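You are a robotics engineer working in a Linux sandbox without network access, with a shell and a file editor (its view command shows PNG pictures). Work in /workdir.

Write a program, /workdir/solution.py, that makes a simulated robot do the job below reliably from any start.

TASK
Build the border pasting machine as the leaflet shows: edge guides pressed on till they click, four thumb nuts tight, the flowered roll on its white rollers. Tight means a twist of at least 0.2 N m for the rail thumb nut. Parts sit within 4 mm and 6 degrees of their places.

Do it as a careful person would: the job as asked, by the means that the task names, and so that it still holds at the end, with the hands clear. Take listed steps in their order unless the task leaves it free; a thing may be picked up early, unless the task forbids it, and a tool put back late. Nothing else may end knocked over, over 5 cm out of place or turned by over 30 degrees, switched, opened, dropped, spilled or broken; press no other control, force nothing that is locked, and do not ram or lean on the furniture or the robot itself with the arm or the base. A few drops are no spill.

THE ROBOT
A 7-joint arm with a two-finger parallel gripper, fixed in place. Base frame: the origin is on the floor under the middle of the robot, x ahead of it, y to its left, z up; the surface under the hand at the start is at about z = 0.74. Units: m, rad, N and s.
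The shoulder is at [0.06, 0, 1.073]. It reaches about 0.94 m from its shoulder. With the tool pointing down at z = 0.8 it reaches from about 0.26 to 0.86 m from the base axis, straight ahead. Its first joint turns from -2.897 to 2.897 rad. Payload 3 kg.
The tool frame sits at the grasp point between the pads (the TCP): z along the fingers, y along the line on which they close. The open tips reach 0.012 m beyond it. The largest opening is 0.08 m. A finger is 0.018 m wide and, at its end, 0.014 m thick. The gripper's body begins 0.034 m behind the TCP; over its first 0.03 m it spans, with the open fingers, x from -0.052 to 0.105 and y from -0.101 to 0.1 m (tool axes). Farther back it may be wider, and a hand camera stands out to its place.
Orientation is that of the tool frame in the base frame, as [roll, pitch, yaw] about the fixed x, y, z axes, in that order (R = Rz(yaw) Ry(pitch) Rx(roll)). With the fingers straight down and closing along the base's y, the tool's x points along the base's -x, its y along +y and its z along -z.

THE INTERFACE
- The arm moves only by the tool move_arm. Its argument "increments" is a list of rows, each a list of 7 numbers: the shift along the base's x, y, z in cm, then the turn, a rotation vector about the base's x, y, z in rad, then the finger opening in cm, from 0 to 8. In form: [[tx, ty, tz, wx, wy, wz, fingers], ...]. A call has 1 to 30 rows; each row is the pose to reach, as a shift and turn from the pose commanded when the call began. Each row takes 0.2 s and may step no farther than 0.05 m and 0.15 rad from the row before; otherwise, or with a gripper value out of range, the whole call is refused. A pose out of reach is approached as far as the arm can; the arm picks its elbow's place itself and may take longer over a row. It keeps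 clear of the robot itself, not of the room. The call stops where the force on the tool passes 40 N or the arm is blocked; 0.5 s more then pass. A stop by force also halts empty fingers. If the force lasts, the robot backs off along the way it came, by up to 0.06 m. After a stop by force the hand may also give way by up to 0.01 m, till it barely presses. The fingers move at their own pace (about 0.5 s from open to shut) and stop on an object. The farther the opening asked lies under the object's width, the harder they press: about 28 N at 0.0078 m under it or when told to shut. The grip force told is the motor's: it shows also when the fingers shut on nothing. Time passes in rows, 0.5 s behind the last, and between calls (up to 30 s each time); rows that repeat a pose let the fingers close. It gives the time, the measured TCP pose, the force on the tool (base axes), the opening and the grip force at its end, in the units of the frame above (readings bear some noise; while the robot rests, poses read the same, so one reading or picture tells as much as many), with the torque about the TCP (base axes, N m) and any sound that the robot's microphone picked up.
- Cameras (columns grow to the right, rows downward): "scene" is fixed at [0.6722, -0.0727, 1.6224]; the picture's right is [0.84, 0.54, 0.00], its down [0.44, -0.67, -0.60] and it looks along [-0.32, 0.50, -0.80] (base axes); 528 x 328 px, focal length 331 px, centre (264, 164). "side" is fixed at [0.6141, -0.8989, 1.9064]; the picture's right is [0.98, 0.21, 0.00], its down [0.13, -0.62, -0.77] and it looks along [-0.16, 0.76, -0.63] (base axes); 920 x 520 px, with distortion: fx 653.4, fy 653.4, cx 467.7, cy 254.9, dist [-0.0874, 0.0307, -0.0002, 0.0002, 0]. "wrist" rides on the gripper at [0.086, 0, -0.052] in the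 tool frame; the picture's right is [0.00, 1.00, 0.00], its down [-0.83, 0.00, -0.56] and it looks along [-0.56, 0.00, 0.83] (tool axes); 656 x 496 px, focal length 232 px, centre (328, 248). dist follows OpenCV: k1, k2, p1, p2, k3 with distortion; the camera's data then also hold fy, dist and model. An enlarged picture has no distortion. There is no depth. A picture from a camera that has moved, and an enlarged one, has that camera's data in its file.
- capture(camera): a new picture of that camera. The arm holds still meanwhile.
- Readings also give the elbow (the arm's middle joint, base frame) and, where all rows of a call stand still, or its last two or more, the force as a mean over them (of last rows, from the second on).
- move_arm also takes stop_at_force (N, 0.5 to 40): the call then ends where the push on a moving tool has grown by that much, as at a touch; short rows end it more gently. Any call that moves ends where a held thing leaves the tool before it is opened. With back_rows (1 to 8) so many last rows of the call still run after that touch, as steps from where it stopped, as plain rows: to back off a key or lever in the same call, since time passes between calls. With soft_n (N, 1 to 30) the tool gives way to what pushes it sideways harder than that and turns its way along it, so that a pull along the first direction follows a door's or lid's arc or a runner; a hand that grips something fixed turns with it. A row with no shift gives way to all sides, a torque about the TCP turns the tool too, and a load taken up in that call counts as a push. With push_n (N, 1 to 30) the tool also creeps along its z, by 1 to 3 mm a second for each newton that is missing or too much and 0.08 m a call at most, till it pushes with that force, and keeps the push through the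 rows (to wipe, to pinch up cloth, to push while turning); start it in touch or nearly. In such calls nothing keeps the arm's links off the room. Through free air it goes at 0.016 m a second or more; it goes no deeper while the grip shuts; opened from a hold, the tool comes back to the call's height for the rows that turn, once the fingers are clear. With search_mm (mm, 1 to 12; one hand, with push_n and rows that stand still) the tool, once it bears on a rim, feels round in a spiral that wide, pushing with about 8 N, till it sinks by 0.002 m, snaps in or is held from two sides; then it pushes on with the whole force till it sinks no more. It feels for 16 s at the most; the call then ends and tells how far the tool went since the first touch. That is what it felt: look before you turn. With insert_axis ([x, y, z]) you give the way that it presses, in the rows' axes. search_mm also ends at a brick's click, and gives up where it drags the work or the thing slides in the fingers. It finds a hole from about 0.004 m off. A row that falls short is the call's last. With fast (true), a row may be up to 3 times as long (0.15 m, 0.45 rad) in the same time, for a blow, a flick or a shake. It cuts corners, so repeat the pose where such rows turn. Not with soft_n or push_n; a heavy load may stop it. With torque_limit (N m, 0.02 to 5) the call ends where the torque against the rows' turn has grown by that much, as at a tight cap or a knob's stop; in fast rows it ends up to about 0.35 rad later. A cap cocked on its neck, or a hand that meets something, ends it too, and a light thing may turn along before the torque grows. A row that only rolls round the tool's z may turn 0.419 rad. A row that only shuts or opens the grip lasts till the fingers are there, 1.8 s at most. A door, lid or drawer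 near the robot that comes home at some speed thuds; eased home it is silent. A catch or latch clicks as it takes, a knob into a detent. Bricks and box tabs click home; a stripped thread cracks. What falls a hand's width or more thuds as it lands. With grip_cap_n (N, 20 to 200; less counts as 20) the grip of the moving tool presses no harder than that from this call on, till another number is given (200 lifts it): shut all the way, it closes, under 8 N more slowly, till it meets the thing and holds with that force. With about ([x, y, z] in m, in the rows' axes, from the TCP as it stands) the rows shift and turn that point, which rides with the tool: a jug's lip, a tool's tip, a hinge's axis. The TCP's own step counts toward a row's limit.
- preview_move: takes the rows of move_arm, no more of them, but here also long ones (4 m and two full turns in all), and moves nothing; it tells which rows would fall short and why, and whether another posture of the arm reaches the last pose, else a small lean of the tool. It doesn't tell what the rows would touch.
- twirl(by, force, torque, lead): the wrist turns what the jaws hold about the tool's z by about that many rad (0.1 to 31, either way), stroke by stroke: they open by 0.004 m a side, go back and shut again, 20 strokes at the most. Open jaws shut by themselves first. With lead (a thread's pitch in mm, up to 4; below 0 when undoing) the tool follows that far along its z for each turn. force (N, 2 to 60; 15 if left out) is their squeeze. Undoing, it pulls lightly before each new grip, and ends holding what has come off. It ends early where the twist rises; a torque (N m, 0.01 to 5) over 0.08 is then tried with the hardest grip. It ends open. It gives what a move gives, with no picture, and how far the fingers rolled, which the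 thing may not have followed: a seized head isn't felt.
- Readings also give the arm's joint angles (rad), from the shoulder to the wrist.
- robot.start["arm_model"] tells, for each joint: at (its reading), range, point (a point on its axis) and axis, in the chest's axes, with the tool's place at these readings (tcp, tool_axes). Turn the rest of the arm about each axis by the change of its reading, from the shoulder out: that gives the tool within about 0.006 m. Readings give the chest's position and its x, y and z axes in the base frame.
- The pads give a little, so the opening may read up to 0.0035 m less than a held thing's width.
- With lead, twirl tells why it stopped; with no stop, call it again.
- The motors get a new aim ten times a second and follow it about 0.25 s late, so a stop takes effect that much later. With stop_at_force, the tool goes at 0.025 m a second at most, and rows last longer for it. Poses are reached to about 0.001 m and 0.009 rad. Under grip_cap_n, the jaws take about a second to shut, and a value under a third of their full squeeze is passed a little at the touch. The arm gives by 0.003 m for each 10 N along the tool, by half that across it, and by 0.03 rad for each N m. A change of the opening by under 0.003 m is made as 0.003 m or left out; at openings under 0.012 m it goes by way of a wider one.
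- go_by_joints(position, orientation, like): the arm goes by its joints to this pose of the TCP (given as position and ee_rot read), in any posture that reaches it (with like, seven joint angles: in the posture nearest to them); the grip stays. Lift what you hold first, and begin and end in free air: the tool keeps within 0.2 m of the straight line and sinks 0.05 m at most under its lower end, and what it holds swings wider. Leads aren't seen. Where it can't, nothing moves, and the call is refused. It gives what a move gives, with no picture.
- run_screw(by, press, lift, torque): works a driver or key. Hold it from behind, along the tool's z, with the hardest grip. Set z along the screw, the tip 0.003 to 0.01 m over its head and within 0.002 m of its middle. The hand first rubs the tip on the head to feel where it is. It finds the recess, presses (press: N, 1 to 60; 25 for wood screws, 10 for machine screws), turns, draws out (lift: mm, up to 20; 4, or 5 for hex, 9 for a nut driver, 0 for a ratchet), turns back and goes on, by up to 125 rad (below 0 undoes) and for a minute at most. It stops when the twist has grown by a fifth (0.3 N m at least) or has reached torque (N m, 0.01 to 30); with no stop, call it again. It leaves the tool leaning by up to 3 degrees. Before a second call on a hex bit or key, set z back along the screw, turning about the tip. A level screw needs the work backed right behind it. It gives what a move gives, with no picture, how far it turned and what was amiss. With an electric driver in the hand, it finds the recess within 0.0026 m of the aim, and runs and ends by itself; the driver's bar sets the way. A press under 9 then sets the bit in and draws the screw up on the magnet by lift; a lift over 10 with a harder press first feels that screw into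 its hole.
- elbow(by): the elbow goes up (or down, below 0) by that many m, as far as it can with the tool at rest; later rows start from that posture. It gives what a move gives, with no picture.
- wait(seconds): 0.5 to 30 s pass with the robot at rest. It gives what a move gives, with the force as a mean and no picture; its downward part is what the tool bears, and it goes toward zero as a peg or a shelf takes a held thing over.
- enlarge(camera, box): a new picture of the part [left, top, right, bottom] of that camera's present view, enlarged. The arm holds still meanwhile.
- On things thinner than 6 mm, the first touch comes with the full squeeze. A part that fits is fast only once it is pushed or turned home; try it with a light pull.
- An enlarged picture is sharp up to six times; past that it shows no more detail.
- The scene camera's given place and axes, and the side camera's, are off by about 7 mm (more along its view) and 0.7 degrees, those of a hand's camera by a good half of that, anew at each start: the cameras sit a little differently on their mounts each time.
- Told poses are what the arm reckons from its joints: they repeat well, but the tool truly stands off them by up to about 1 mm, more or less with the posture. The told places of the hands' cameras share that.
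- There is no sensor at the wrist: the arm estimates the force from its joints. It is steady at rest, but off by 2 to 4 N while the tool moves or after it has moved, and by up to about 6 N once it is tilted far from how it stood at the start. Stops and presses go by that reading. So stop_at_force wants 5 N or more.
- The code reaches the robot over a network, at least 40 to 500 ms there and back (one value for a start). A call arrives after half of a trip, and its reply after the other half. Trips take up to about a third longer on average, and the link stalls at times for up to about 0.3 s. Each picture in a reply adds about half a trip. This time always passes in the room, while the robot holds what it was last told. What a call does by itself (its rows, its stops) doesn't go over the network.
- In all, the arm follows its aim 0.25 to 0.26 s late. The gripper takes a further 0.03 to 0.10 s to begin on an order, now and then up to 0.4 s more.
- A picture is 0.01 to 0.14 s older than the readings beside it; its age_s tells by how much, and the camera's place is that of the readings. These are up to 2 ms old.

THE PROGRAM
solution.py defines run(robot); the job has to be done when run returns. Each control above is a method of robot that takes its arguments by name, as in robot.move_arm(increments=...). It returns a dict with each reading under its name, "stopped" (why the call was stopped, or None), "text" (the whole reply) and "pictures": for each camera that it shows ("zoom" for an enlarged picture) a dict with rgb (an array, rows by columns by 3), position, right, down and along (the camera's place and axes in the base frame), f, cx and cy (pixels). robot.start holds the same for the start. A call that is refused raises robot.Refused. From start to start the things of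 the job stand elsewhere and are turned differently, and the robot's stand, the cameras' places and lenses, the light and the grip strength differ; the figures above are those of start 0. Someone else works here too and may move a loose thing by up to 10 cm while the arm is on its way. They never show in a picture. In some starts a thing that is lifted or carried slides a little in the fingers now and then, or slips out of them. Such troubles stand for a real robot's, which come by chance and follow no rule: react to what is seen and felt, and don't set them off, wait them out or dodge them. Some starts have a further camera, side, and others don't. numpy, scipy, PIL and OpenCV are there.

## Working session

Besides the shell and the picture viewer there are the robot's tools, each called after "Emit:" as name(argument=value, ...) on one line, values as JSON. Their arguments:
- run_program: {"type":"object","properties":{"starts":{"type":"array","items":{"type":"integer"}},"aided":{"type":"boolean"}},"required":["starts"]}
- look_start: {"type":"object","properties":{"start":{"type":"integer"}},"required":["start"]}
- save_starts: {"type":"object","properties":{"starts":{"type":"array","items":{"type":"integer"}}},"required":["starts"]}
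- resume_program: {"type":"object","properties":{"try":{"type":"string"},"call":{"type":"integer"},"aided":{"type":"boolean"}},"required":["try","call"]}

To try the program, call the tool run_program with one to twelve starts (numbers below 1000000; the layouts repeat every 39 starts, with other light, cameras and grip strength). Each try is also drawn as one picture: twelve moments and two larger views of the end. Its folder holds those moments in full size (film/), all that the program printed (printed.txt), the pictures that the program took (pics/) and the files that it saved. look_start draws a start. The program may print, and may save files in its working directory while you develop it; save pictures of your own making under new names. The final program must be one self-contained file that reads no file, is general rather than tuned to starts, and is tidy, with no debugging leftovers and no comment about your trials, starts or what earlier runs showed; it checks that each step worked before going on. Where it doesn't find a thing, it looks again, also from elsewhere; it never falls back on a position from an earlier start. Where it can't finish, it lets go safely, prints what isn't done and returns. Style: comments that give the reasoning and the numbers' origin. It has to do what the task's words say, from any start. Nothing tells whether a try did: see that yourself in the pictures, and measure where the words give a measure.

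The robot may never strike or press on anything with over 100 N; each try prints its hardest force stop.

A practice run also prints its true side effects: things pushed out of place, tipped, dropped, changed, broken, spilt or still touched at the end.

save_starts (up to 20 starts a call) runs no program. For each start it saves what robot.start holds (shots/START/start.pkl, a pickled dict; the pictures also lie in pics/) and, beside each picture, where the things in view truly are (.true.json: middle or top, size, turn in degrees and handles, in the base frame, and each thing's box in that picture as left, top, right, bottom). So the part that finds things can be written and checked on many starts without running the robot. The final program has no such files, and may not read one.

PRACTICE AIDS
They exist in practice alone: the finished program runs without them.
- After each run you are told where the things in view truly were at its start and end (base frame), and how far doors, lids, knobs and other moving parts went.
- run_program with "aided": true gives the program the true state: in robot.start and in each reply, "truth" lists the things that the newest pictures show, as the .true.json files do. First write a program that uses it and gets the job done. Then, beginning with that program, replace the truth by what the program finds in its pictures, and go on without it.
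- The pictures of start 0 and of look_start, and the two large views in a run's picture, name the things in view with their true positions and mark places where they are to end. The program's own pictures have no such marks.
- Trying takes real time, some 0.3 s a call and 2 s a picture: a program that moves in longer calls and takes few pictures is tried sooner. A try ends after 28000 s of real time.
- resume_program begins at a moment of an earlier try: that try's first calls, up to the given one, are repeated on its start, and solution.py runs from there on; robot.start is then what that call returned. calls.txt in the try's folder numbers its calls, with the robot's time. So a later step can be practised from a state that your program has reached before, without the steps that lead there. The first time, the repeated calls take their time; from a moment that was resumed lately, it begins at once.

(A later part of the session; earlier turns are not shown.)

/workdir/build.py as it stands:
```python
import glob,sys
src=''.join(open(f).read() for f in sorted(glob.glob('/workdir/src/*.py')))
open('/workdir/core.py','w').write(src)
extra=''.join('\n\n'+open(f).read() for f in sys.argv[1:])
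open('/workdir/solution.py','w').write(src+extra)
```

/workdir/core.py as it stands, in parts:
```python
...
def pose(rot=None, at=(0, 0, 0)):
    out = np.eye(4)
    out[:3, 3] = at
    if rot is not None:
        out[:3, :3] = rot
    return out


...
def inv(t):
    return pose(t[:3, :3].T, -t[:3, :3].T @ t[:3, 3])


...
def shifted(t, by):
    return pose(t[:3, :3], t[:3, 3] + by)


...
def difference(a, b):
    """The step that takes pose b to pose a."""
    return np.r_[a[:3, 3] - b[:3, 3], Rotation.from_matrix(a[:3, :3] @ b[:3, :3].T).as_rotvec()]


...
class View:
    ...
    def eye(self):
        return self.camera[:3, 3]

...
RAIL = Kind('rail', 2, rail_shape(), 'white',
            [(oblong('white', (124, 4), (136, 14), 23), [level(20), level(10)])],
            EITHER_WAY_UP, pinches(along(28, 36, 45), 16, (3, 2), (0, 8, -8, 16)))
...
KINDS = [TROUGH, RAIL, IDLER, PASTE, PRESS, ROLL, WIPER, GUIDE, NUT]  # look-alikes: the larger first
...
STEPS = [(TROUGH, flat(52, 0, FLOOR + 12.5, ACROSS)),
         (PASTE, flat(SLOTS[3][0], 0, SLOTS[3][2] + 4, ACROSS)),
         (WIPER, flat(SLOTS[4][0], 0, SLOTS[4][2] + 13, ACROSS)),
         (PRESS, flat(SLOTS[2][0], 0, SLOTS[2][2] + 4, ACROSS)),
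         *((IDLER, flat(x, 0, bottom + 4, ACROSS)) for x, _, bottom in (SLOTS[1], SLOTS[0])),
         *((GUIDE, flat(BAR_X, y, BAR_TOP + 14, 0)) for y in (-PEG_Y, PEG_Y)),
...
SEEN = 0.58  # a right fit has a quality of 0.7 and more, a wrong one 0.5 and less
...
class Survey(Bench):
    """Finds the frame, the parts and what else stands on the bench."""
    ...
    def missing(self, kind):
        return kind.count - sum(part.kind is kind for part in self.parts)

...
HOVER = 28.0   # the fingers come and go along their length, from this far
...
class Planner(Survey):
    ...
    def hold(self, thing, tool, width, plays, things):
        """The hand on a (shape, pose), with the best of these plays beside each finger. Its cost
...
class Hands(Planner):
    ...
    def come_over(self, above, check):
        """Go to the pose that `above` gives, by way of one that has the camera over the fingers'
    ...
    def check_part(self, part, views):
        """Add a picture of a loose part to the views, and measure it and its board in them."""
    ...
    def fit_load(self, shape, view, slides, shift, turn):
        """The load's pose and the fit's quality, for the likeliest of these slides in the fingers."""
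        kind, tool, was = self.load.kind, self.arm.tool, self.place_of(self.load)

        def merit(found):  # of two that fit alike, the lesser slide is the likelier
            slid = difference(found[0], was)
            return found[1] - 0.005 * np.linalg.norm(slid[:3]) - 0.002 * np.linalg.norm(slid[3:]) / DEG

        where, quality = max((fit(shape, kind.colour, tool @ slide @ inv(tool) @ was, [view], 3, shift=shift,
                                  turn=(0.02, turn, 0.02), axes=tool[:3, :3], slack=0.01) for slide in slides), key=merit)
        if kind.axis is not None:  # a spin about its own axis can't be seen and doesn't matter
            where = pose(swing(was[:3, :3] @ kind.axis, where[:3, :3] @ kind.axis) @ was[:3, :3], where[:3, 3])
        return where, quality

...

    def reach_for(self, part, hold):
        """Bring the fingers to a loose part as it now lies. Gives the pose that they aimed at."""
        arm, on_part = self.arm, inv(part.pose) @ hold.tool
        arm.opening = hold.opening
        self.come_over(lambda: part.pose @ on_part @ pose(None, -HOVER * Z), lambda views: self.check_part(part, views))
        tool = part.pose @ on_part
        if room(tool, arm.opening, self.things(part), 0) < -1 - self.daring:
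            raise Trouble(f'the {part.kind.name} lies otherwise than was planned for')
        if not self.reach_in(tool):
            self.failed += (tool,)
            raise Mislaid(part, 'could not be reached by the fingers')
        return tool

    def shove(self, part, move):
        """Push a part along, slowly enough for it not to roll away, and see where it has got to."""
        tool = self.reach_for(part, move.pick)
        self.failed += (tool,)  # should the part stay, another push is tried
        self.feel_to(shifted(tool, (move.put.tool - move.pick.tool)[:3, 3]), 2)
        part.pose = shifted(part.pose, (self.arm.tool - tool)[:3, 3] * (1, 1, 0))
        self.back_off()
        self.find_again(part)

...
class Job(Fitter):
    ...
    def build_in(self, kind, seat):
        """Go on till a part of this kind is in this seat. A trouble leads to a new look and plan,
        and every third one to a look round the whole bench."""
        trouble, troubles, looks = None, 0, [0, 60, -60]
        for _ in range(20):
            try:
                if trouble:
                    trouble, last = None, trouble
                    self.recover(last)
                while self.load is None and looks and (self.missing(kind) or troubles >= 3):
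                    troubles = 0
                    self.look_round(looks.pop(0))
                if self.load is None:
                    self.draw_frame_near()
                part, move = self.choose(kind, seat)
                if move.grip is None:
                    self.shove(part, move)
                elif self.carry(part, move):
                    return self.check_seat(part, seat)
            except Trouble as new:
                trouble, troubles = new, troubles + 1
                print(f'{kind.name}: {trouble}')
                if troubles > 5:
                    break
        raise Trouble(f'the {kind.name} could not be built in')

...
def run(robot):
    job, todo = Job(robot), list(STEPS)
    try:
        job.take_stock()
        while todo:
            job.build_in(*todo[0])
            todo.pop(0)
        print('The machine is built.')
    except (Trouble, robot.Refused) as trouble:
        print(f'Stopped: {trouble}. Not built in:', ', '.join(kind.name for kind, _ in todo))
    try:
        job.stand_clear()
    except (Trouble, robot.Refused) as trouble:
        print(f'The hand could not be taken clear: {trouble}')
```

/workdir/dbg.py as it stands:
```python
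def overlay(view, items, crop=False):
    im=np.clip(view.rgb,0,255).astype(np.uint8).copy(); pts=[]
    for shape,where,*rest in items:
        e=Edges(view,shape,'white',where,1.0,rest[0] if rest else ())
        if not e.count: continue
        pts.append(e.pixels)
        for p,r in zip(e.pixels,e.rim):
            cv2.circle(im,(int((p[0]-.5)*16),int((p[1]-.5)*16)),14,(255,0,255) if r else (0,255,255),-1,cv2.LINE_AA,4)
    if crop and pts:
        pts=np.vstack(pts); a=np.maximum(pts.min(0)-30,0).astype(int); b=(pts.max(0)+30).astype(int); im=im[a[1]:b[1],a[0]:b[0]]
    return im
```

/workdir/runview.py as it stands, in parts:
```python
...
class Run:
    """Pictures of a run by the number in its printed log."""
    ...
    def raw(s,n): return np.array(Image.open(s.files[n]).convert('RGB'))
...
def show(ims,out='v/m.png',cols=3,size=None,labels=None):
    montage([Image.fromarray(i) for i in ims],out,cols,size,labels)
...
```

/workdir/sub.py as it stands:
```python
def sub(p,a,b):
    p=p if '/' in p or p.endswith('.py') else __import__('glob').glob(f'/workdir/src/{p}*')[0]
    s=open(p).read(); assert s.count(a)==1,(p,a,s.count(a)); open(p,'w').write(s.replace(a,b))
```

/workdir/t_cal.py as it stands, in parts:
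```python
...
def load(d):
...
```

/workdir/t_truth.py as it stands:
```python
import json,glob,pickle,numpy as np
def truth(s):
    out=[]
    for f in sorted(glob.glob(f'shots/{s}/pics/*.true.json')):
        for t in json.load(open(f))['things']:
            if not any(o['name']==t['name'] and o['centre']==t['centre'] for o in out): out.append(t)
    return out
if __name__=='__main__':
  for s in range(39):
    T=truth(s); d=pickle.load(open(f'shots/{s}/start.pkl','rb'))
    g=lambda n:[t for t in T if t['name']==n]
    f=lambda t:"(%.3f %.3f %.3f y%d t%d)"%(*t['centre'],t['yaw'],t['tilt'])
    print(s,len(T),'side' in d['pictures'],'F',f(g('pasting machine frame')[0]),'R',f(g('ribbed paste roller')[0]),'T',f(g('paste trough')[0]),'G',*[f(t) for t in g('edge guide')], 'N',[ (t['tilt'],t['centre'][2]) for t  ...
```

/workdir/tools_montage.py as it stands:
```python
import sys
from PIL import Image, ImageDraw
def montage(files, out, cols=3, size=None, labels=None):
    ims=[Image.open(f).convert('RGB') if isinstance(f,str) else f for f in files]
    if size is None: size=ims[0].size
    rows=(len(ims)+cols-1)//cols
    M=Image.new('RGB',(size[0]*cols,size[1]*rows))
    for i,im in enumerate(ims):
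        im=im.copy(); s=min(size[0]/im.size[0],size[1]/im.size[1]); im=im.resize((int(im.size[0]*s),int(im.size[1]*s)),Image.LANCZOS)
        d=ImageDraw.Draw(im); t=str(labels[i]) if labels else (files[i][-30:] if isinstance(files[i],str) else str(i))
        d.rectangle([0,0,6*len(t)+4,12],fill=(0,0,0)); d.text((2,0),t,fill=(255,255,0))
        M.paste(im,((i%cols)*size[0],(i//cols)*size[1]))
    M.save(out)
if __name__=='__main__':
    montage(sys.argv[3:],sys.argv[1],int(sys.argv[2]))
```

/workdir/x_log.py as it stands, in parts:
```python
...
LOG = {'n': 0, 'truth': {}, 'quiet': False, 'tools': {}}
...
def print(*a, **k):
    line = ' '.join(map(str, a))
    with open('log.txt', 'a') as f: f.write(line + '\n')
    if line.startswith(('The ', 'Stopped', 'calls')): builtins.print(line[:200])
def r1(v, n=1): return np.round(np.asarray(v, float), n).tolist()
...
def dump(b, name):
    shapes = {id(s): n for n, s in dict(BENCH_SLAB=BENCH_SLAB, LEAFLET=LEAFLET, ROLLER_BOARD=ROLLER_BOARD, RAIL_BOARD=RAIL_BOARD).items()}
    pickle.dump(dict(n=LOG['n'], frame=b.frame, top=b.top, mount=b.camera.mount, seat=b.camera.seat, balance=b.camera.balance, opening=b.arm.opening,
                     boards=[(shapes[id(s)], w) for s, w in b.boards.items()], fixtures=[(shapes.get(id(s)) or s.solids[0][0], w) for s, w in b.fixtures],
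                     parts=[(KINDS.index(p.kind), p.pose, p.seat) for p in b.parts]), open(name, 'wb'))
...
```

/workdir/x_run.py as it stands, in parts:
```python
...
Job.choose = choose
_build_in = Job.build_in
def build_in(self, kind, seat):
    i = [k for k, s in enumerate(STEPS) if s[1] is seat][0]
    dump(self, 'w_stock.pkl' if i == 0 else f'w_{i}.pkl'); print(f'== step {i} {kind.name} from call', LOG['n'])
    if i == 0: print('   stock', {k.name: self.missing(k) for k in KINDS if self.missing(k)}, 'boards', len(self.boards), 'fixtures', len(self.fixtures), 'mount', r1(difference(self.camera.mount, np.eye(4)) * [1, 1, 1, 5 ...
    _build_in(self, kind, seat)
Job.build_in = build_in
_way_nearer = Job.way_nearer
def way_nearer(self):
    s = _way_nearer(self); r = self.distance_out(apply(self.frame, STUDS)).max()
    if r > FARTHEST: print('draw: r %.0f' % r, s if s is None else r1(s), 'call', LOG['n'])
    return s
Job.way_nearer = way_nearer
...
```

View /workdir/v/m.png

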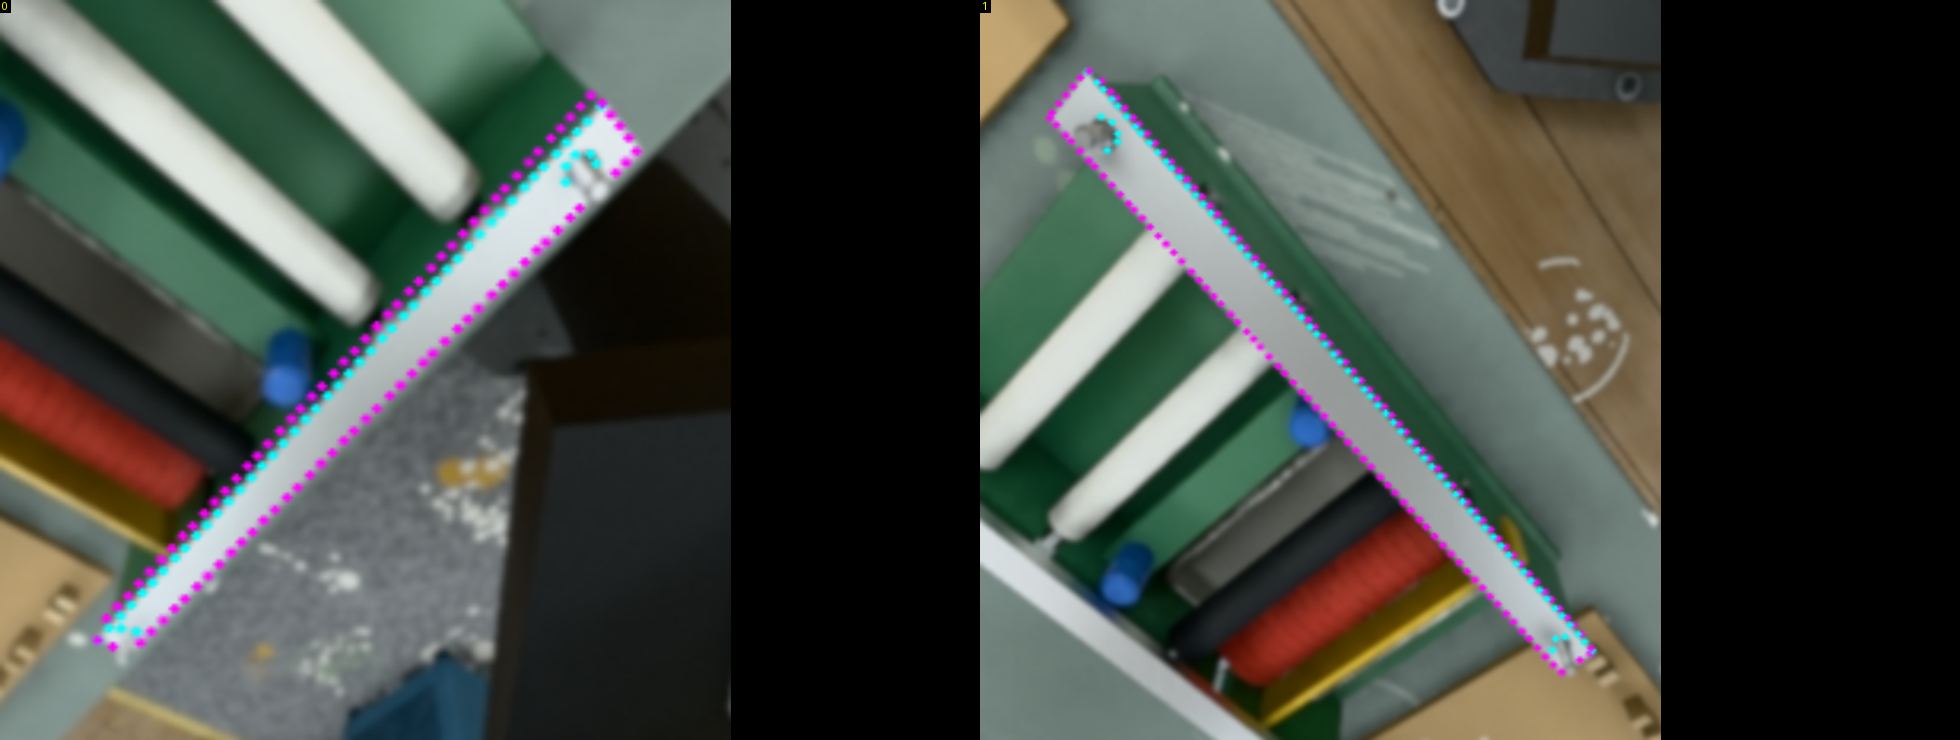

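```bash
cd /workdir && python - <<'E'
import glob,re,pickle,numpy as np
for f in sorted(glob.glob('runs/02[5789]*/log.txt')+glob.glob('runs/03[05]*/log.txt')):
    L=open(f).read().split('\n'); d=f[:-8]
    for i,l in enumerate(L):
        if 'left the tool' in l and l.startswith('   #') or 'slipped' in l:
            plans=[x for x in L[:i] if ' daring ' in x]; nxt=[x for x in L[i:] if ' daring ' in x]
            fr=pickle.load(open(d+'/w_stock.pkl','rb'))['frame']
            at=lambda x:np.array(eval(x.split(' at ')[1])) if ' at ' in x else None
            a,b=at(plans[-1]),at(nxt[0]) if nxt else None
            loc=lambda p:None if p is None else np.round((p-fr[:3,3])@fr[:3,:3]).astype(int).tolist()
            print(d[5:],plans[-1][:12],re.sub(r'F=.*?\] |q3=\S+|the held.*','',l)[:75].strip(),'|',loc(a),'->',nxt[0][:10] if nxt else None,loc(b))
E
sed -n '/== step 6/,/== step 8/p' runs/035_start93/log.txt | cut -c1-160 | grep -v "board" | head -48
```

```text
025_start6 rail g0.7 [0 #571 move_arm rows=24 {} t=1033 z=851.1 w=7.4  stopped in row 4: | [-281, 80, 20] -> rail g0.7  [-283, 81, 20]
025_start6 thumb nut g0 #724 move_arm rows=19 {} t=1417 z=856.2 w=16.0  stopped in row 11: | [-346, 131, 16] -> thumb nut  [-222, 96, 16]
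028_start52 thumb nut g1 #865 move_arm rows=17 {} t=2151 z=853.7 w=16.4  stopped in row 9: | [14, 274, 13] -> thumb nut  [54, 89, 9]
028_start56 white roller #330 move_arm rows=21 {} t=630 z=810.1 w=6.2  stopped in row 3: | [116, -268, 23] -> white roll [115, -266, 23]
028_start56 edge guide g #425 move_arm rows=28 {} t=790 z=832.5 w=6.6  stopped in row 9: | [182, 393, 22] -> edge guide [155, 319, 22]
028_start56 rail g0.0 [0 #580 move_arm rows=25 {} t=1054 z=850.3 w=7.6  stopped in row 11: | [129, 342, 20] -> rail g0.0  [87, 343, 20]
028_start73 edge guide g #430 move_arm rows=28 {} t=836 z=795.1 w=18.7  stopped in row 7: | [-103, -226, 16] -> edge guide [-87, -227, 15]
029_start57 white roller #318 move_arm rows=15 {} t=591 z=853.0 w=8.1  stopped in row 5: | [-226, -65, 23] -> white roll [-222, -62, 27]
029_start77 white roller #295 move_arm rows=4 {} t=572 z=787.3 w=7.7  stopped in row 4: | [-169, 180, 23] -> white roll [-166, 174, 23]
029_start77 white roller white roller: the white roller has slipped out of the fingers | [-169, 180, 23] -> white roll [-166, 174, 23]
030_start142 white roller #313 move_arm rows=16 {} t=586 z=845.9 w=6.4  stopped in row 8: | [-303, -35, 23] -> white roll [-296, -1, 28]
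030_start55 white roller #341 move_arm rows=22 {} t=684 z=860.4 w=5.9  stopped in row 4: | [128, -200, 23] -> white roll [127, -199, 22]
030_start59 trough g0.0  #151 move_arm rows=18 {} t=342 z=866.2 w=0.0  stopped in row 4: | [219, 187, 21] -> trough g0. [217, 188, 22]
030_start59 edge guide g #568 move_arm rows=15 {} t=1124 z=1093.9 w=0.0  stopped in row 13: | [-221, 134, 22] -> edge guide [-138, 60, 8]
035_start90 edge guide g #445 move_arm rows=23 {} t=936 z=814.9 w=18.9  stopped in row 16: | [55, 176, 16] -> edge guide [-4, 261, 22]
035_start90 rail g0.7 [0 #588 move_arm rows=24 {} t=1215 z=851.0 w=6.8  stopped in row 7: | [-132, -268, 20] -> rail g0.7  [-118, -243, 20]
035_start93 trough g0.8  #165 move_arm rows=30 {'stop_at_force': 7.0} t=359 z=824.2 w=0.0  stoppe | [-104, 243, 21] -> trough g1. [52, 2, 24]
035_start93 trough g0.8  trough: the trough has slipped out of the fingers | [-104, 243, 21] -> trough g1. [52, 2, 24]
== step 6 edge guide from call 383
edge guide g2.0 [5.2 x0 y-31 o27] [1.7 x0 y55 o23] halt0 daring 0.0 call 383 2s at [680.0, 341.0, 755.0]
   fit check_part blue pic386 n=1 q=0.90 d=[-0.3, 0.2, -0.1] r=[-0.7, -0.4, 0.0]
   fit check_part blue pic389 n=2 q=0.72 d=[0.4, -1.1, 2.0] r=[-2.0, -1.2, 0.0]
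   grip pic394 q=0.59 d=[3.9, -0.3, -1.2] r=[0.8, 0.2, 1.5] w=13.5 learn
   grip pic397 q=0.86 d=[-0.3, -0.6, 2.4] r=[0.7, -2.9, 1.2] w=13.5 model
   grip pic400 q=0.89 d=[-0.1, 0.0, 0.1] r=[-0.1, 0.0, -0.1] w=13.5 model
edge guide: the edge guide cannot be set down as it now sits in the fingers
edge guide g0.0 [0.0 x-2 y58 o6] [0.1 x-2 y53 o23] halt0 daring 0.0 call 401 1s at [680.0, 340.0, 757.0]
   grip pic404 q=0.90 d=[0.0, 0.0, -0.0] r=[-0.0, 0.0, -0.0] w=13.5 model
   grip pic407 q=0.89 d=[-0.0, 0.0, 0.0] r=[-0.1, 0.0, -0.1] w=13.5 model
   lowered [0.8, -0.1, -0.0] F [-0.2, -0.9, 1.9]
   fit recognise blue pic417 n=2 q=0.84 d=[-0.0, -0.0, 0.0] r=[-0.1, 0.0, -12.6]
edge guide g0.0 [0.0 x0 y0 o27] [0.9 x0 y0 o23] seat daring 0.0 call 417 0s at [493.0, 361.0, 762.0]
   fit check_part blue pic420 n=1 q=0.80 d=[-0.2, -0.3, -0.4] r=[0.1, -0.0, 0.0]
   fit check_part blue pic423 n=2 q=0.83 d=[0.0, -0.3, 0.2] r=[0.0, 0.0, 0.0]
   grip pic428 q=0.83 d=[0.0, 0.1, -0.3] r=[-0.2, 0.1, 0.0] w=14.1 learn
   grip pic431 q=0.86 d=[-0.0, -0.0, -0.0] r=[-0.0, -0.0, 0.0] w=14.1 imprint
   fit fit_frame green pic434 n=1 q=0.82 d=[-0.4, -1.0, -0.1] r=[0.0, 0.1, -0.0]
   fit fit_frame green pic437 n=2 q=0.83 d=[-0.2, -0.9, -0.1] r=[0.0, 0.2, -0.0]
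   grip pic439 q=0.87 d=[0.1, 0.0, -0.1] r=[0.0, 0.1, -0.0] w=14.1 imprint
   #441 move_arm rows=24 {'stop_at_force': 7.0} t=859 z=813.7 F=[-0.2, -1.5, 1.8] w=14.1 q3=-0.03 stopped in row 24: the force on the tool changed by as much as
   lowered [0.7, 0.1, 1.6] F [-0.2, -1.5, 1.8]
   #445 move_arm rows=2 {} t=864 z=812.1 F=[-3.3, -1.2, 17.7] w=14.1 q3=-0.03  ['heard: snap']
   fit fit_frame green pic454 n=2 q=0.87 d=[0.4, 0.7, -0.1] r=[0.1, 0.0, 0.0]
   fit check_seat blue pic454 n=2 q=0.75 d=[-0.1, -0.0, 0.1] r=[0.1, 0.0, -0.0]
== step 7 edge guide from call 454
edge guide g1.0 [0.6 x0 y0 o40] [0.0 x0 y0 o36] halt1 daring 0.0 call 454 6s at [692.0, 297.0, 755.0]
   fit check_part blue pic457 n=1 q=0.23 d=[-2.1, -0.3, -0.4] r=[-0.3, 0.6, -2.4]
edge guide: the edge guide is not where it was
   fit recognise blue pic463 n=2 q=0.31 d=[0.1, 0.0, -0.1] r=[-0.8, -5.9, -0.1]
   fit recognise blue pic475 n=2 q=0.89 d=[-0.0, -0.0, 0.0] r=[0.7, 0.8, 0.0]
edge guide g3.4 [5.9 x0 y30 o27] [0.1 x0 y-45 o23] halt0 daring 0.0 call 475 1s at [751.0, 237.0, 747.0]
   fit check_part blue pic478 n=1 q=0.92 d=[1.0, 0.1, 0.3] r=[-0.4, 0.3, 0.0]
   grip pic483 q=0.85 d=[1.0, 0.3, 0.5] r=[-0.9, -0.2, 1.5] w=13.5 learn
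   grip pic486 q=0.88 d=[-0.0, 0.0, 0.0] r=[0.1, 0.1, -0.1] w=13.5 imprint
   grip pic490 q=0.84 d=[-0.1, -0.1, 0.1] r=[0.2, -0.1, -0.3] w=13.5 imprint
   lowered [0.4, -0.3, 0.2] F [-2.8, -0.4, 0.9]
   fit recognise blue pic500 n=2 q=0.85 d=[0.0, -0.0, -0.0] r=[-0.1, 0.0, -17.8]
edge guide g0.0 [0.0 x0 y0 o27] [1.0 x0 y0 o23] seat daring 0.0 call 500 0s at [653.0, 254.0, 762.0]
   fit check_part blue pic503 n=1 q=0.83 d=[-0.1, -0.1, -0.4] r=[0.1, -0.0, -0.0]
   fit check_part blue pic506 n=2 q=0.85 d=[0.0, -0.2, 0.1] r=[0.0, 0.1, 0.0]
   grip pic511 q=0.86 d=[-0.1, 0.0, -0.4] r=[-0.2, 0.2, 0.0] w=13.8 learn
   grip pic514 q=0.88 d=[-0.1, -0.0, 0.0] r=[0.0, -0.0, -0.0] w=13.8 imprint
   fit fit_frame green pic517 n=1 q=0.80 d=[0.2, -0.5, -0.0] r=[0.1, 0.1, -0.1]
   fit fit_frame green pic520 n=2 q=0.83 d=[0.3, -0.4, -0.0] r=[0.1, 0.2, -0.1]
   grip pic522 q=0.87 d=[0.0, -0.0, -0.0] r=[0.1, 0.0, -0.0] w=13.8 imprint
   #524 move_arm rows=24 {'stop_at_force': 7.0} t=1038 z=813.0 F=[-0.1, -0.6, 1.2] w=13.8 q3=0.09 stopped in row 24: the force on the tool changed by as much as
```

```bash
cd /workdir && sed -n '/== step 7/,/== step 8/p' runs/035_start153/log.txt | cut -c1-200 | grep -v "board" | head -18; python - <<'E'
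from runview import *
R=Run('035_start153'); ns=[n for n in R.files if 424<n<=460]; print(ns)
for n in ns: print(n, np.round(np.array(R.tools[n][0])*1000,1), R.tools[n][2])
show([R.raw(n) for n in ns],cols=4,size=(492,372),labels=ns)
E
```

```text
== step 7 edge guide from call 424
edge guide shove: [51.0, 48.0] [0.0 x0 y0 o13] [0.0 x0 y0 o13] seat daring 0.0 call 424 9s at [153.0, 491.0, 752.0]
   fit check_part blue pic427 n=1 q=0.89 d=[3.2, -2.4, -1.1] r=[-6.8, 1.7, -5.3]
   fit check_part blue pic430 n=2 q=0.92 d=[3.5, -2.0, -0.9] r=[-7.0, 1.6, -5.4]
   #433 move_arm rows=30 {'stop_at_force': 7.0} t=877 z=770.1 F=[0.7, 0.4, -0.6] w=13.0 q3=-0.09 stopped in row 8: the force on the tool changed by as much as was asked; the commanded pos 
   fit recognise blue pic440 n=2 q=0.91 d=[0.0, -0.0, 0.0] r=[0.2, -3.3, -1.5]
edge guide shove: [-51.0, -48.0] [0.4 x0 y0 o13] [0.4 x0 y0 o13] seat daring 0.0 call 440 11s at [157.0, 490.0, 752.0]
   fit check_part blue pic443 n=1 q=0.85 d=[-0.4, -1.0, -0.2] r=[-0.4, -0.1, 0.1]
   fit check_part blue pic446 n=2 q=0.86 d=[0.1, -0.6, -0.3] r=[-0.5, -0.2, 0.2]
   fit recognise blue pic457 n=2 q=0.87 d=[0.0, 0.0, -0.0] r=[17.8, -12.1, 0.0]
edge guide g2.0 [3.7 x0 y20 o20] [0.7 x0 y20 o23] halt1 daring 0.0 call 457 5s at [129.0, 454.0, 748.0]
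   fit check_part blue pic460 n=1 q=0.91 d=[0.1, -0.9, -0.6] r=[-0.8, -1.2, -0.3]
   fit check_part blue pic463 n=2 q=0.92 d=[0.4, -0.4, -0.3] r=[-0.1, -0.1, -0.1]
   grip pic468 q=0.79 d=[-0.1, 0.2, -0.3] r=[-0.4, 0.1, 1.2] w=13.9 learn
   grip pic471 q=0.84 d=[-0.3, -0.0, 0.2] r=[-0.0, -0.1, 0.1] w=13.9 imprint
   grip pic474 q=0.86 d=[-0.0, 0.0, 0.0] r=[-0.0, -0.0, 0.0] w=13.9 imprint
   lowered [-0.2, 0.3, 0.2] F [0.6, 1.1, 1.1]
   #477 move_arm rows=4 {'fast': True} t=986 z=764.3 F=[0.7, 0.6, -1.3] w=57.8 q3=-0.07  
[427, 430, 437, 440, 443, 446, 454, 457, 460]
427 [ 80.6 513.1 830.2] 0.013
430 [124.5 466.2 795.3] 0.013
437 [163.4 502.7 849.7] 0.013
440 [171.2 499.7 849.8] 0.013
443 [139.7 565.6 828.8] 0.013
446 [184.5 518.5 794. ] 0.013
454 [ 91.1 465.6 845.6] 0.013
457 [126.7 461.1 845.4] 0.013
460 [ 60.5 500.2 794.5] 0.0199
```

```bash
cd /workdir && python - <<'E'
from sub import sub
sub('60','''    def reach_for(self, part, hold):
        """Bring the fingers to a loose part as it now lies. Gives the pose that they aimed at."""
        arm, on_part = self.arm, inv(part.pose) @ hold.tool
        arm.opening = hold.opening
        self.come_over(lambda: part.pose @ on_part @ pose(None, -HOVER * Z), lambda views: self.check_part(part, views))
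        tool = part.pose @ on_part
''','''    def reach_for(self, part, move):
        """Bring the fingers to a loose part as it now lies. Gives the pose that they aimed at."""
        def aim():
            if move.grip is None:  # a push keeps its height and its way
                return shifted(move.pick.tool, (part.pose - planned)[:3, 3] * (1, 1, 0))
            return part.pose @ inv(planned) @ move.pick.tool

        arm, planned = self.arm, part.pose
        arm.opening = move.pick.opening
        self.come_over(lambda: aim() @ pose(None, -HOVER * Z), lambda views: self.check_part(part, views))
        tool = aim()
''')
sub('60',"self.reach_for(part, move.pick)","self.reach_for(part, move)")
sub('70',"self.reach_for(part, move.pick)","self.reach_for(part, move)")
sub('70','''        if kind.axis is not None:
            off[3:] = np.cross(off[3:], goal[:3, :3] @ kind.axis)
        if quality < SEEN or''','''        free = X if kind is RAIL else kind.axis  # a rail's sides mirror the frame, but its studs let it roll no way
        if free is not None:
            off[3:] = np.cross(off[3:], goal[:3, :3] @ free)
        if quality < SEEN - 0.08 or''')
sub('70','''                while self.load is None and looks and''','''                if self.top is None:
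                    self.take_stock()
                while self.load is None and looks and''')
sub('70','''        job.take_stock()
''','')
s=open('x_run.py').read()
a=s.index("_build_in = "); b=s.index("_way_nearer =")
s=s[:a]+'''_build_in = Job.build_in
def build_in(self, kind, seat):
    i = [k for k, s in enumerate(STEPS) if s[1] is seat][0]
    if i: dump(self, f'w_{i}.pkl'); print(f'== step {i} {kind.name} from call', LOG['n'])
    _build_in(self, kind, seat)
Job.build_in = build_in
_take_stock = Survey.take_stock
def take_stock(self):
    _take_stock(self); dump(self, 'w_stock.pkl'); print('== step 0 trough from call', LOG['n'])
    print('   stock', {k.name: self.missing(k) for k in KINDS if self.missing(k)}, 'boards', len(self.boards), 'fixtures', len(self.fixtures), 'mount', r1(difference(self.camera.mount, np.eye(4)) * [1, 1, 1, 57.3, 57.3, 57.3]))
Survey.take_stock = take_stock
'''+s[b:]
open('x_run.py','w').write(s)
E
python build.py x_log.py x_run.py; python -c "import solution"
```

```text
(no output)
```

Emit:
run_program(starts=[60,61,65,66,67,68])

```text
start 60: the program ran to its end; ended at 2137 s after 851 calls; force stops 0; side effects: none; picture: runs/036_start60/film.png
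truly, at the start (base frame, m): pasting machine frame middle [0.469, 0.429, 0.789], turned -51.0 degrees; ribbed paste roller middle [0.131, 0.65, 0.776], turned -40.0 degrees; press roller middle [0.175, 0.613, 0.764], turned -40.0 degrees; idler roller middle [0.212, 0.581, 0.762], turned -40.0 degrees; idler roller middle [0.247, 0.552, 0.762], turned -40.0 degrees; wiper bar middle [0.288, 0.54, 0.761], turned -28.0 degrees; flowered border roll middle [0.254, 0.736, 0.773], turned -40.0 degrees; paste trough middle [0.767, 0.305, 0.76], turned -124.0 degrees; keeper rail middle [0.641, 0.168, 0.76], turned -46.0 degrees; keeper rail middle [0.672, 0.198, 0.76], turned -46.0 degrees; edge guide middle [0.211, 0.782, 0.755], turned 139.0 degrees; edge guide middle [0.358, 0.772, 0.748], turned -122.0 degrees; rail thumb nut middle [0.542, 0.198, 0.755], turned -46.0 degrees; rail thumb nut middle [0.623, 0.112, 0.755], turned 148.0 degrees; rail thumb nut middle [0.453, 0.204, 0.747], turned 13.0 degrees; rail thumb nut middle [0.567, 0.123, 0.749], turned 134.0 degrees
truly, at the end (base frame, m): pasting machine frame middle [0.469, 0.428, 0.789], turned -51.0 degrees; ribbed paste roller middle [0.501, 0.39, 0.783], turned -51.0 degrees; press roller middle [0.484, 0.41, 0.803], turned -51.0 degrees; idler roller middle [0.414, 0.496, 0.79], turned -51.0 degrees; idler roller middle [0.441, 0.464, 0.79], turned -51.0 degrees; wiper bar middle [0.518, 0.37, 0.798], turned -51.0 degrees; flowered border roll middle [0.427, 0.48, 0.815], turned -51.0 degrees; paste trough middle [0.503, 0.389, 0.763], turned -51.0 degrees; keeper rail middle [0.415, 0.384, 0.819], turned -51.0 degrees; keeper rail middle [0.523, 0.472, 0.819], turned -51.0 degrees; edge guide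 middle [0.5, 0.474, 0.802], turned -85.0 degrees; edge guide middle [0.418, 0.407, 0.802], turned 46.0 degrees; rail thumb nut middle [0.341, 0.473, 0.83], turned 5.0 degrees; rail thumb nut middle [0.45, 0.562, 0.83], turned -146.0 degrees; rail thumb nut middle [0.488, 0.294, 0.83], turned 13.0 degrees; rail thumb nut middle [0.597, 0.382, 0.83], turned -131.0 degrees
The machine is built.
calls 851 real 3463 s

start 61: the program ran to its end; ended at 2263 s after 904 calls; force stops 0; side effects: none; picture: runs/036_start61/film.png
truly, at the start (base frame, m): pasting machine frame middle [0.299, 0.424, 0.789], turned -114.0 degrees; ribbed paste roller middle [-0.012, 0.631, 0.776], turned -44.0 degrees; press roller middle [0.03, 0.591, 0.764], turned -44.0 degrees; idler roller middle [0.064, 0.557, 0.762], turned -44.0 degrees; idler roller middle [0.097, 0.525, 0.762], turned -44.0 degrees; wiper bar middle [0.131, 0.491, 0.764], turned -44.0 degrees; flowered border roll middle [0.117, 0.708, 0.773], turned -44.0 degrees; paste trough middle [0.558, 0.32, 0.76], turned 21.0 degrees; keeper rail middle [0.466, 0.172, 0.76], turned -43.0 degrees; keeper rail middle [0.496, 0.203, 0.76], turned -43.0 degrees; edge guide middle [0.264, 0.615, 0.755], turned 33.0 degrees; edge guide middle [0.086, 0.751, 0.755], turned 171.0 degrees; rail thumb nut middle [0.61, 0.179, 0.755], turned -168.0 degrees; rail thumb nut middle [0.371, 0.189, 0.755], turned -97.0 degrees; rail thumb nut middle [0.433, 0.077, 0.747], turned 83.0 degrees; rail thumb nut middle [0.501, 0.011, 0.747], turned 120.0 degrees
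truly, at the end (base frame, m): pasting machine frame middle [0.297, 0.423, 0.789], turned -113.0 degrees; ribbed paste roller middle [0.277, 0.378, 0.783], turned -113.0 degrees; press roller middle [0.288, 0.402, 0.803], turned -113.0 degrees; idler roller middle [0.332, 0.505, 0.79], turned 67.0 degrees; idler roller middle [0.315, 0.466, 0.79], turned 67.0 degrees; wiper bar middle [0.268, 0.354, 0.798], turned 67.0 degrees; flowered border roll middle [0.324, 0.485, 0.815], turned 67.0 degrees; paste trough middle [0.278, 0.376, 0.763], turned -113.0 degrees; keeper rail middle [0.234, 0.451, 0.819], turned -113.0 degrees; keeper rail middle [0.362, 0.397, 0.819], turned -113.0 degrees; edge guide middle [0.255, 0.459, 0.802], turned 75.0 degrees; edge guide middle [0.352, 0.417, 0.802], turned 69.0 degrees; rail thumb nut middle [0.279, 0.558, 0.83], turned -154.0 degrees; rail thumb nut middle [0.316, 0.289, 0.83], turned -86.0 degrees; rail thumb nut middle [0.187, 0.344, 0.83], turned 109.0 degrees; rail thumb nut middle [0.407, 0.502, 0.83], turned 147.0 degrees
The machine is built.
calls 904 real 3404 s

start 65: the program ran to its end; ended at 2089 s after 852 calls; force stops 0; side effects: none; picture: runs/036_start65/film.png
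truly, at the start (base frame, m): pasting machine frame middle [0.455, 0.486, 0.789], turned -48.0 degrees; ribbed paste roller middle [0.111, 0.687, 0.776], turned -45.0 degrees; press roller middle [0.152, 0.646, 0.764], turned -45.0 degrees; idler roller middle [0.186, 0.613, 0.762], turned -45.0 degrees; idler roller middle [0.219, 0.58, 0.762], turned -45.0 degrees; wiper bar middle [0.253, 0.547, 0.764], turned -45.0 degrees; flowered border roll middle [0.24, 0.764, 0.773], turned -45.0 degrees; paste trough middle [0.659, 0.294, 0.76], turned -46.0 degrees; keeper rail middle [0.573, 0.183, 0.76], turned -46.0 degrees; keeper rail middle [0.604, 0.213, 0.76], turned -46.0 degrees; edge guide middle [0.399, 0.662, 0.755], turned -45.0 degrees; edge guide middle [0.407, 0.697, 0.747], turned 162.0 degrees; rail thumb nut middle [0.517, 0.165, 0.755], turned -108.0 degrees; rail thumb nut middle [0.559, 0.126, 0.755], turned 171.0 degrees; rail thumb nut middle [0.738, 0.258, 0.755], turned -150.0 degrees; rail thumb nut middle [0.417, 0.247, 0.747], turned -124.0 degrees
truly, at the end (base frame, m): pasting machine frame middle [0.453, 0.485, 0.789], turned -48.0 degrees; ribbed paste roller middle [0.487, 0.448, 0.783], turned -48.0 degrees; press roller middle [0.469, 0.468, 0.803], turned -48.0 degrees; idler roller middle [0.394, 0.551, 0.79], turned -48.0 degrees; idler roller middle [0.423, 0.519, 0.79], turned -48.0 degrees; wiper bar middle [0.505, 0.429, 0.798], turned -48.0 degrees; flowered border roll middle [0.409, 0.535, 0.815], turned -48.0 degrees; paste trough middle [0.489, 0.447, 0.763], turned -49.0 degrees; keeper rail middle [0.401, 0.438, 0.819], turned -48.0 degrees; keeper rail middle [0.505, 0.532, 0.819], turned -48.0 degrees; edge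 guide middle [0.482, 0.532, 0.802], turned 51.0 degrees; edge guide middle [0.403, 0.461, 0.802], turned 138.0 degrees; rail thumb nut middle [0.324, 0.524, 0.83], turned -53.0 degrees; rail thumb nut middle [0.428, 0.618, 0.83], turned -129.0 degrees; rail thumb nut middle [0.478, 0.352, 0.83], turned -95.0 degrees; rail thumb nut middle [0.583, 0.445, 0.83], turned -136.0 degrees
The machine is built.
calls 852 real 3414 s

start 66: the program ran to its end; ended at 2356 s after 905 calls; force stops 0; side effects: none; picture: runs/036_start66/film.png
truly, at the start (base frame, m): pasting machine frame middle [0.433, 0.336, 0.789], turned 135.0 degrees; ribbed paste roller middle [0.124, 0.568, 0.776], turned -46.0 degrees; press roller middle [0.165, 0.526, 0.764], turned -46.0 degrees; idler roller middle [0.198, 0.492, 0.762], turned -46.0 degrees; idler roller middle [0.231, 0.459, 0.762], turned -46.0 degrees; wiper bar middle [0.264, 0.425, 0.764], turned -46.0 degrees; flowered border roll middle [0.254, 0.642, 0.773], turned -46.0 degrees; paste trough middle [0.641, 0.211, 0.76], turned -75.0 degrees; keeper rail middle [0.574, 0.046, 0.76], turned -47.0 degrees; keeper rail middle [0.605, 0.075, 0.76], turned -47.0 degrees; edge guide middle [0.314, 0.629, 0.755], turned -128.0 degrees; edge guide middle [0.377, 0.551, 0.755], turned -24.0 degrees; rail thumb nut middle [0.496, -0.001, 0.753], turned -51.0 degrees; rail thumb nut middle [0.72, 0.09, 0.755], turned 134.0 degrees; rail thumb nut middle [0.672, 0.067, 0.755], turned -95.0 degrees; rail thumb nut middle [0.605, -0.09, 0.755], turned -38.0 degrees
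truly, at the end (base frame, m): pasting machine frame middle [0.431, 0.334, 0.789], turned 135.0 degrees; ribbed paste roller middle [0.396, 0.37, 0.783], turned -45.0 degrees; press roller middle [0.415, 0.351, 0.803], turned -45.0 degrees; idler roller middle [0.464, 0.303, 0.79], turned -45.0 degrees; idler roller middle [0.494, 0.273, 0.79], turned -45.0 degrees; wiper bar middle [0.377, 0.387, 0.798], turned 135.0 degrees; flowered border roll middle [0.479, 0.288, 0.815], turned -45.0 degrees; paste trough middle [0.394, 0.371, 0.763], turned 135.0 degrees; keeper rail middle [0.382, 0.284, 0.819], turned -44.0 degrees; keeper rail middle [0.48, 0.384, 0.819], turned -44.0 degrees; edge guide middle [0.405, 0.285, 0.802], turned 50.0 degrees; edge guide middle [0.48, 0.361, 0.802], turned -52.0 degrees; rail thumb nut middle [0.299, 0.366, 0.83], turned -35.0 degrees; rail thumb nut middle [0.563, 0.303, 0.83], turned -173.0 degrees; rail thumb nut middle [0.397, 0.466, 0.83], turned -45.0 degrees; rail thumb nut middle [0.465, 0.203, 0.83], turned 26.0 degrees
The machine is built.
calls 905 real 3798 s

start 67: the program ran to its end; ended at 2478 s after 1015 calls; force stops 0; side effects: none; picture: runs/036_start67/film.png
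truly, at the start (base frame, m): pasting machine frame middle [0.347, 0.401, 0.789], turned 134.0 degrees; ribbed paste roller middle [0.066, 0.651, 0.776], turned -45.0 degrees; press roller middle [0.107, 0.61, 0.764], turned -45.0 degrees; idler roller middle [0.141, 0.576, 0.762], turned -45.0 degrees; idler roller middle [0.174, 0.543, 0.762], turned -45.0 degrees; wiper bar middle [0.187, 0.485, 0.763], turned 132.0 degrees; flowered border roll middle [0.196, 0.726, 0.773], turned -45.0 degrees; paste trough middle [0.595, 0.376, 0.76], turned -131.0 degrees; keeper rail middle [0.557, 0.181, 0.76], turned -51.0 degrees; keeper rail middle [0.59, 0.208, 0.76], turned -51.0 degrees; edge guide middle [0.334, 0.625, 0.755], turned 103.0 degrees; edge guide middle [0.148, 0.805, 0.747], turned -153.0 degrees; rail thumb nut middle [0.576, 0.092, 0.755], turned -117.0 degrees; rail thumb nut middle [0.499, 0.173, 0.755], turned -51.0 degrees; rail thumb nut middle [0.589, 0.031, 0.751], turned 102.0 degrees; rail thumb nut middle [0.715, 0.188, 0.755], turned -119.0 degrees
truly, at the end (base frame, m): pasting machine frame middle [0.347, 0.401, 0.789], turned 134.0 degrees; ribbed paste roller middle [0.312, 0.437, 0.783], turned -46.0 degrees; press roller middle [0.331, 0.418, 0.803], turned -46.0 degrees; idler roller middle [0.408, 0.337, 0.79], turned -46.0 degrees; idler roller middle [0.379, 0.368, 0.79], turned -46.0 degrees; wiper bar middle [0.294, 0.455, 0.798], turned -46.0 degrees; flowered border roll middle [0.394, 0.353, 0.815], turned -46.0 degrees; paste trough middle [0.311, 0.438, 0.763], turned -46.0 degrees; keeper rail middle [0.297, 0.352, 0.819], turned -46.0 degrees; keeper rail middle [0.398, 0.45, 0.819], turned -46.0 degrees; edge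 guide middle [0.396, 0.426, 0.802], turned 10.0 degrees; edge guide middle [0.32, 0.352, 0.802], turned 176.0 degrees; rail thumb nut middle [0.317, 0.533, 0.83], turned -68.0 degrees; rail thumb nut middle [0.478, 0.366, 0.83], turned -1.0 degrees; rail thumb nut middle [0.216, 0.435, 0.83], turned -92.0 degrees; rail thumb nut middle [0.377, 0.269, 0.83], turned -108.0 degrees
The machine is built.
calls 1015 real 3728 s

start 68: the program ran to its end; ended at 2733 s after 946 calls; force stops 0; side effects: none; picture: runs/036_start68/film.png
truly, at the start (base frame, m): pasting machine frame middle [0.463, 0.312, 0.789], turned 53.0 degrees; ribbed paste roller middle [0.153, 0.578, 0.776], turned -48.0 degrees; press roller middle [0.193, 0.536, 0.764], turned -48.0 degrees; idler roller middle [0.225, 0.5, 0.762], turned -48.0 degrees; idler roller middle [0.256, 0.466, 0.762], turned -48.0 degrees; wiper bar middle [0.288, 0.431, 0.764], turned -48.0 degrees; flowered border roll middle [0.286, 0.648, 0.773], turned -48.0 degrees; paste trough middle [0.778, 0.17, 0.76], turned -5.0 degrees; keeper rail middle [0.609, 0.098, 0.76], turned -50.0 degrees; keeper rail middle [0.642, 0.125, 0.76], turned -50.0 degrees; edge guide middle [0.055, 0.561, 0.747], turned 32.0 degrees; edge guide middle [0.09, 0.478, 0.747], turned -155.0 degrees; rail thumb nut middle [0.504, 0.147, 0.755], turned -76.0 degrees; rail thumb nut middle [0.656, 0.261, 0.755], turned -4.0 degrees; rail thumb nut middle [0.708, 0.31, 0.751], turned -89.0 degrees; rail thumb nut middle [0.634, -0.037, 0.755], turned 106.0 degrees
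truly, at the end (base frame, m): pasting machine frame middle [0.461, 0.311, 0.789], turned 53.0 degrees; ribbed paste roller middle [0.491, 0.351, 0.783], turned 53.0 degrees; press roller middle [0.476, 0.33, 0.803], turned 53.0 degrees; idler roller middle [0.408, 0.241, 0.79], turned 53.0 degrees; idler roller middle [0.434, 0.275, 0.79], turned 53.0 degrees; wiper bar middle [0.507, 0.372, 0.798], turned 53.0 degrees; flowered border roll middle [0.421, 0.258, 0.815], turned 53.0 degrees; paste trough middle [0.492, 0.353, 0.763], turned 53.0 degrees; keeper rail middle [0.518, 0.269, 0.819], turned -127.0 degrees; keeper rail middle [0.406, 0.353, 0.819], turned -127.0 degrees; edge guide middle [0.494, 0.267, 0.802], turned -169.0 degrees; edge guide middle [0.409, 0.33, 0.802], turned 4.0 degrees; rail thumb nut middle [0.587, 0.362, 0.83], turned -103.0 degrees; rail thumb nut middle [0.447, 0.177, 0.83], turned -23.0 degrees; rail thumb nut middle [0.475, 0.446, 0.83], turned -82.0 degrees; rail thumb nut middle [0.336, 0.261, 0.83], turned 55.0 degrees
The machine is built.
calls 946 real 4055 s
```

```bash
cd /workdir; ls runs | tail -8; python digest.py 036 | cut -c1-200
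```

```text
035_start93
035_start97
036_start60
036_start61
036_start65
036_start66
036_start67
036_start68
036_start60 The machine is built. calls 851 real 3463 s |  {} boards 2 fixtures 3  grip gives tw [0.39, 0.38, 0.31, 0.39]
   minq {'find_leaflet': (0.76, 'white', '27'), 'check_part': (0.69, 'brass', '618'), 'grip': (0.61, '3', '246'), 'fit_frame': (0.6, 'green', '776'), 'check_seat': (0.73, 'black', '267')}
  s6 slid pic357 q=0.78 d=[0.9, 0.1, -0.3] r=[-0.0, 7.8, -0.1] w=14.1 learn
036_start61 The machine is built. calls 904 real 3404 s |  {} boards 2 fixtures 3  grip gives tw [0.46, 0.48, 0.38, 0.6]
   minq {'find_leaflet': (0.79, 'white', '27'), 'check_part': (0.65, 'brass', '638'), 'grip': (0.74, '3', '256'), 'fit_frame': (0.69, 'green', '741'), 'check_seat': (0.73, 'blue', '446')}
  s0 slid pic163 q=0.91 d=[0.0, -0.0, 4.1] r=[0.4, 3.0, 0.0] w=2.5 imprint
  s6 slid pic365 q=0.86 d=[1.3, 0.1, 3.3] r=[-0.2, -4.1, -0.6] w=13.5 imprint
  s6 edge guide: the arm was held up on its way (stopped in row 9: the held thing left the tool; the commanded pose is now the measured one)
036_start65 The machine is built. calls 852 real 3414 s |  {} boards 2 fixtures 3  grip gives tw [0.48, 0.44, 0.42, 0.42]
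   minq {'find_leaflet': (0.75, 'white', '27'), 'check_part': (0.67, 'brass', '736'), 'grip': (0.63, '3', '246'), 'fit_frame': (0.74, 'green', '571'), 'check_seat': (0.77, 'black', '267')}
  s10 search
036_start66 The machine is built. calls 905 real 3798 s |  {} boards 2 fixtures 3  grip gives tw [0.37, 0.43, 0.36, 0.4]
   minq {'find_leaflet': (0.8, 'white', '27'), 'check_part': (0.67, 'brass', '670'), 'grip': (0.17, '7', '427'), 'fit_frame': (0.75, 'green', '743'), 'check_seat': (0.76, 'black', '272')}
  s7 edge guide: the edge guide is not seen in the hand
  s9 rail: the arm was held up on its way (stopped in row 5: the held thing left the tool; the commanded pose is now the measured one)
036_start67 The machine is built. calls 1015 real 3728 s |  {} boards 2 fixtures 3  grip gives tw [0.32, 0.36, 0.29, 0.4]
   minq {'find_leaflet': (0.8, 'white', '27'), 'check_part': (0.69, 'brass', '927'), 'grip': (0.46, '3', '265'), 'fit_frame': (0.64, 'green', '758'), 'check_seat': (0.67, 'black', '452')}
  s0 slid pic149 q=0.87 d=[2.7, -0.6, -0.5] r=[0.6, -0.4, 0.3] w=2.6 learn
  s0 slid pic160 q=0.90 d=[-2.7, 0.3, 0.8] r=[-0.5, 0.3, -0.1] w=2.6 imprint
  s2 slid pic229 q=0.87 d=[0.8, 0.3, 5.4] r=[-0.7, 5.8, -0.1] w=3.2 imprint
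  s3 press roller: the press roller is not seen in the hand
  s3 press roller: the press roller is not seen in the hand
  s3 press roller: the press roller is not seen in the hand
  s3 press roller: the press roller is not seen in the hand
036_start68 The machine is built. calls 946 real 4055 s |  {} boards 2 fixtures 3  grip gives tw [0.6, 0.39, 0.35, 0.5]
   minq {'find_leaflet': (0.76, 'white', '27'), 'check_part': (0.38, 'brass', '570'), 'grip': (0.75, '12', '719'), 'fit_frame': (0.74, 'green', '870'), 'check_seat': (0.73, 'white', '532')}
  s10 thumb nut: the thumb nut is not where it was
  s12 thumb nut: the arm was held up on its way (stopped in row 4: the held thing left the tool; the commanded pose is now the measured one)
  s13 thumb nut: the arm was held up on its way (stopped in row 8: the held thing left the tool; the commanded pose is now the measured one)
```

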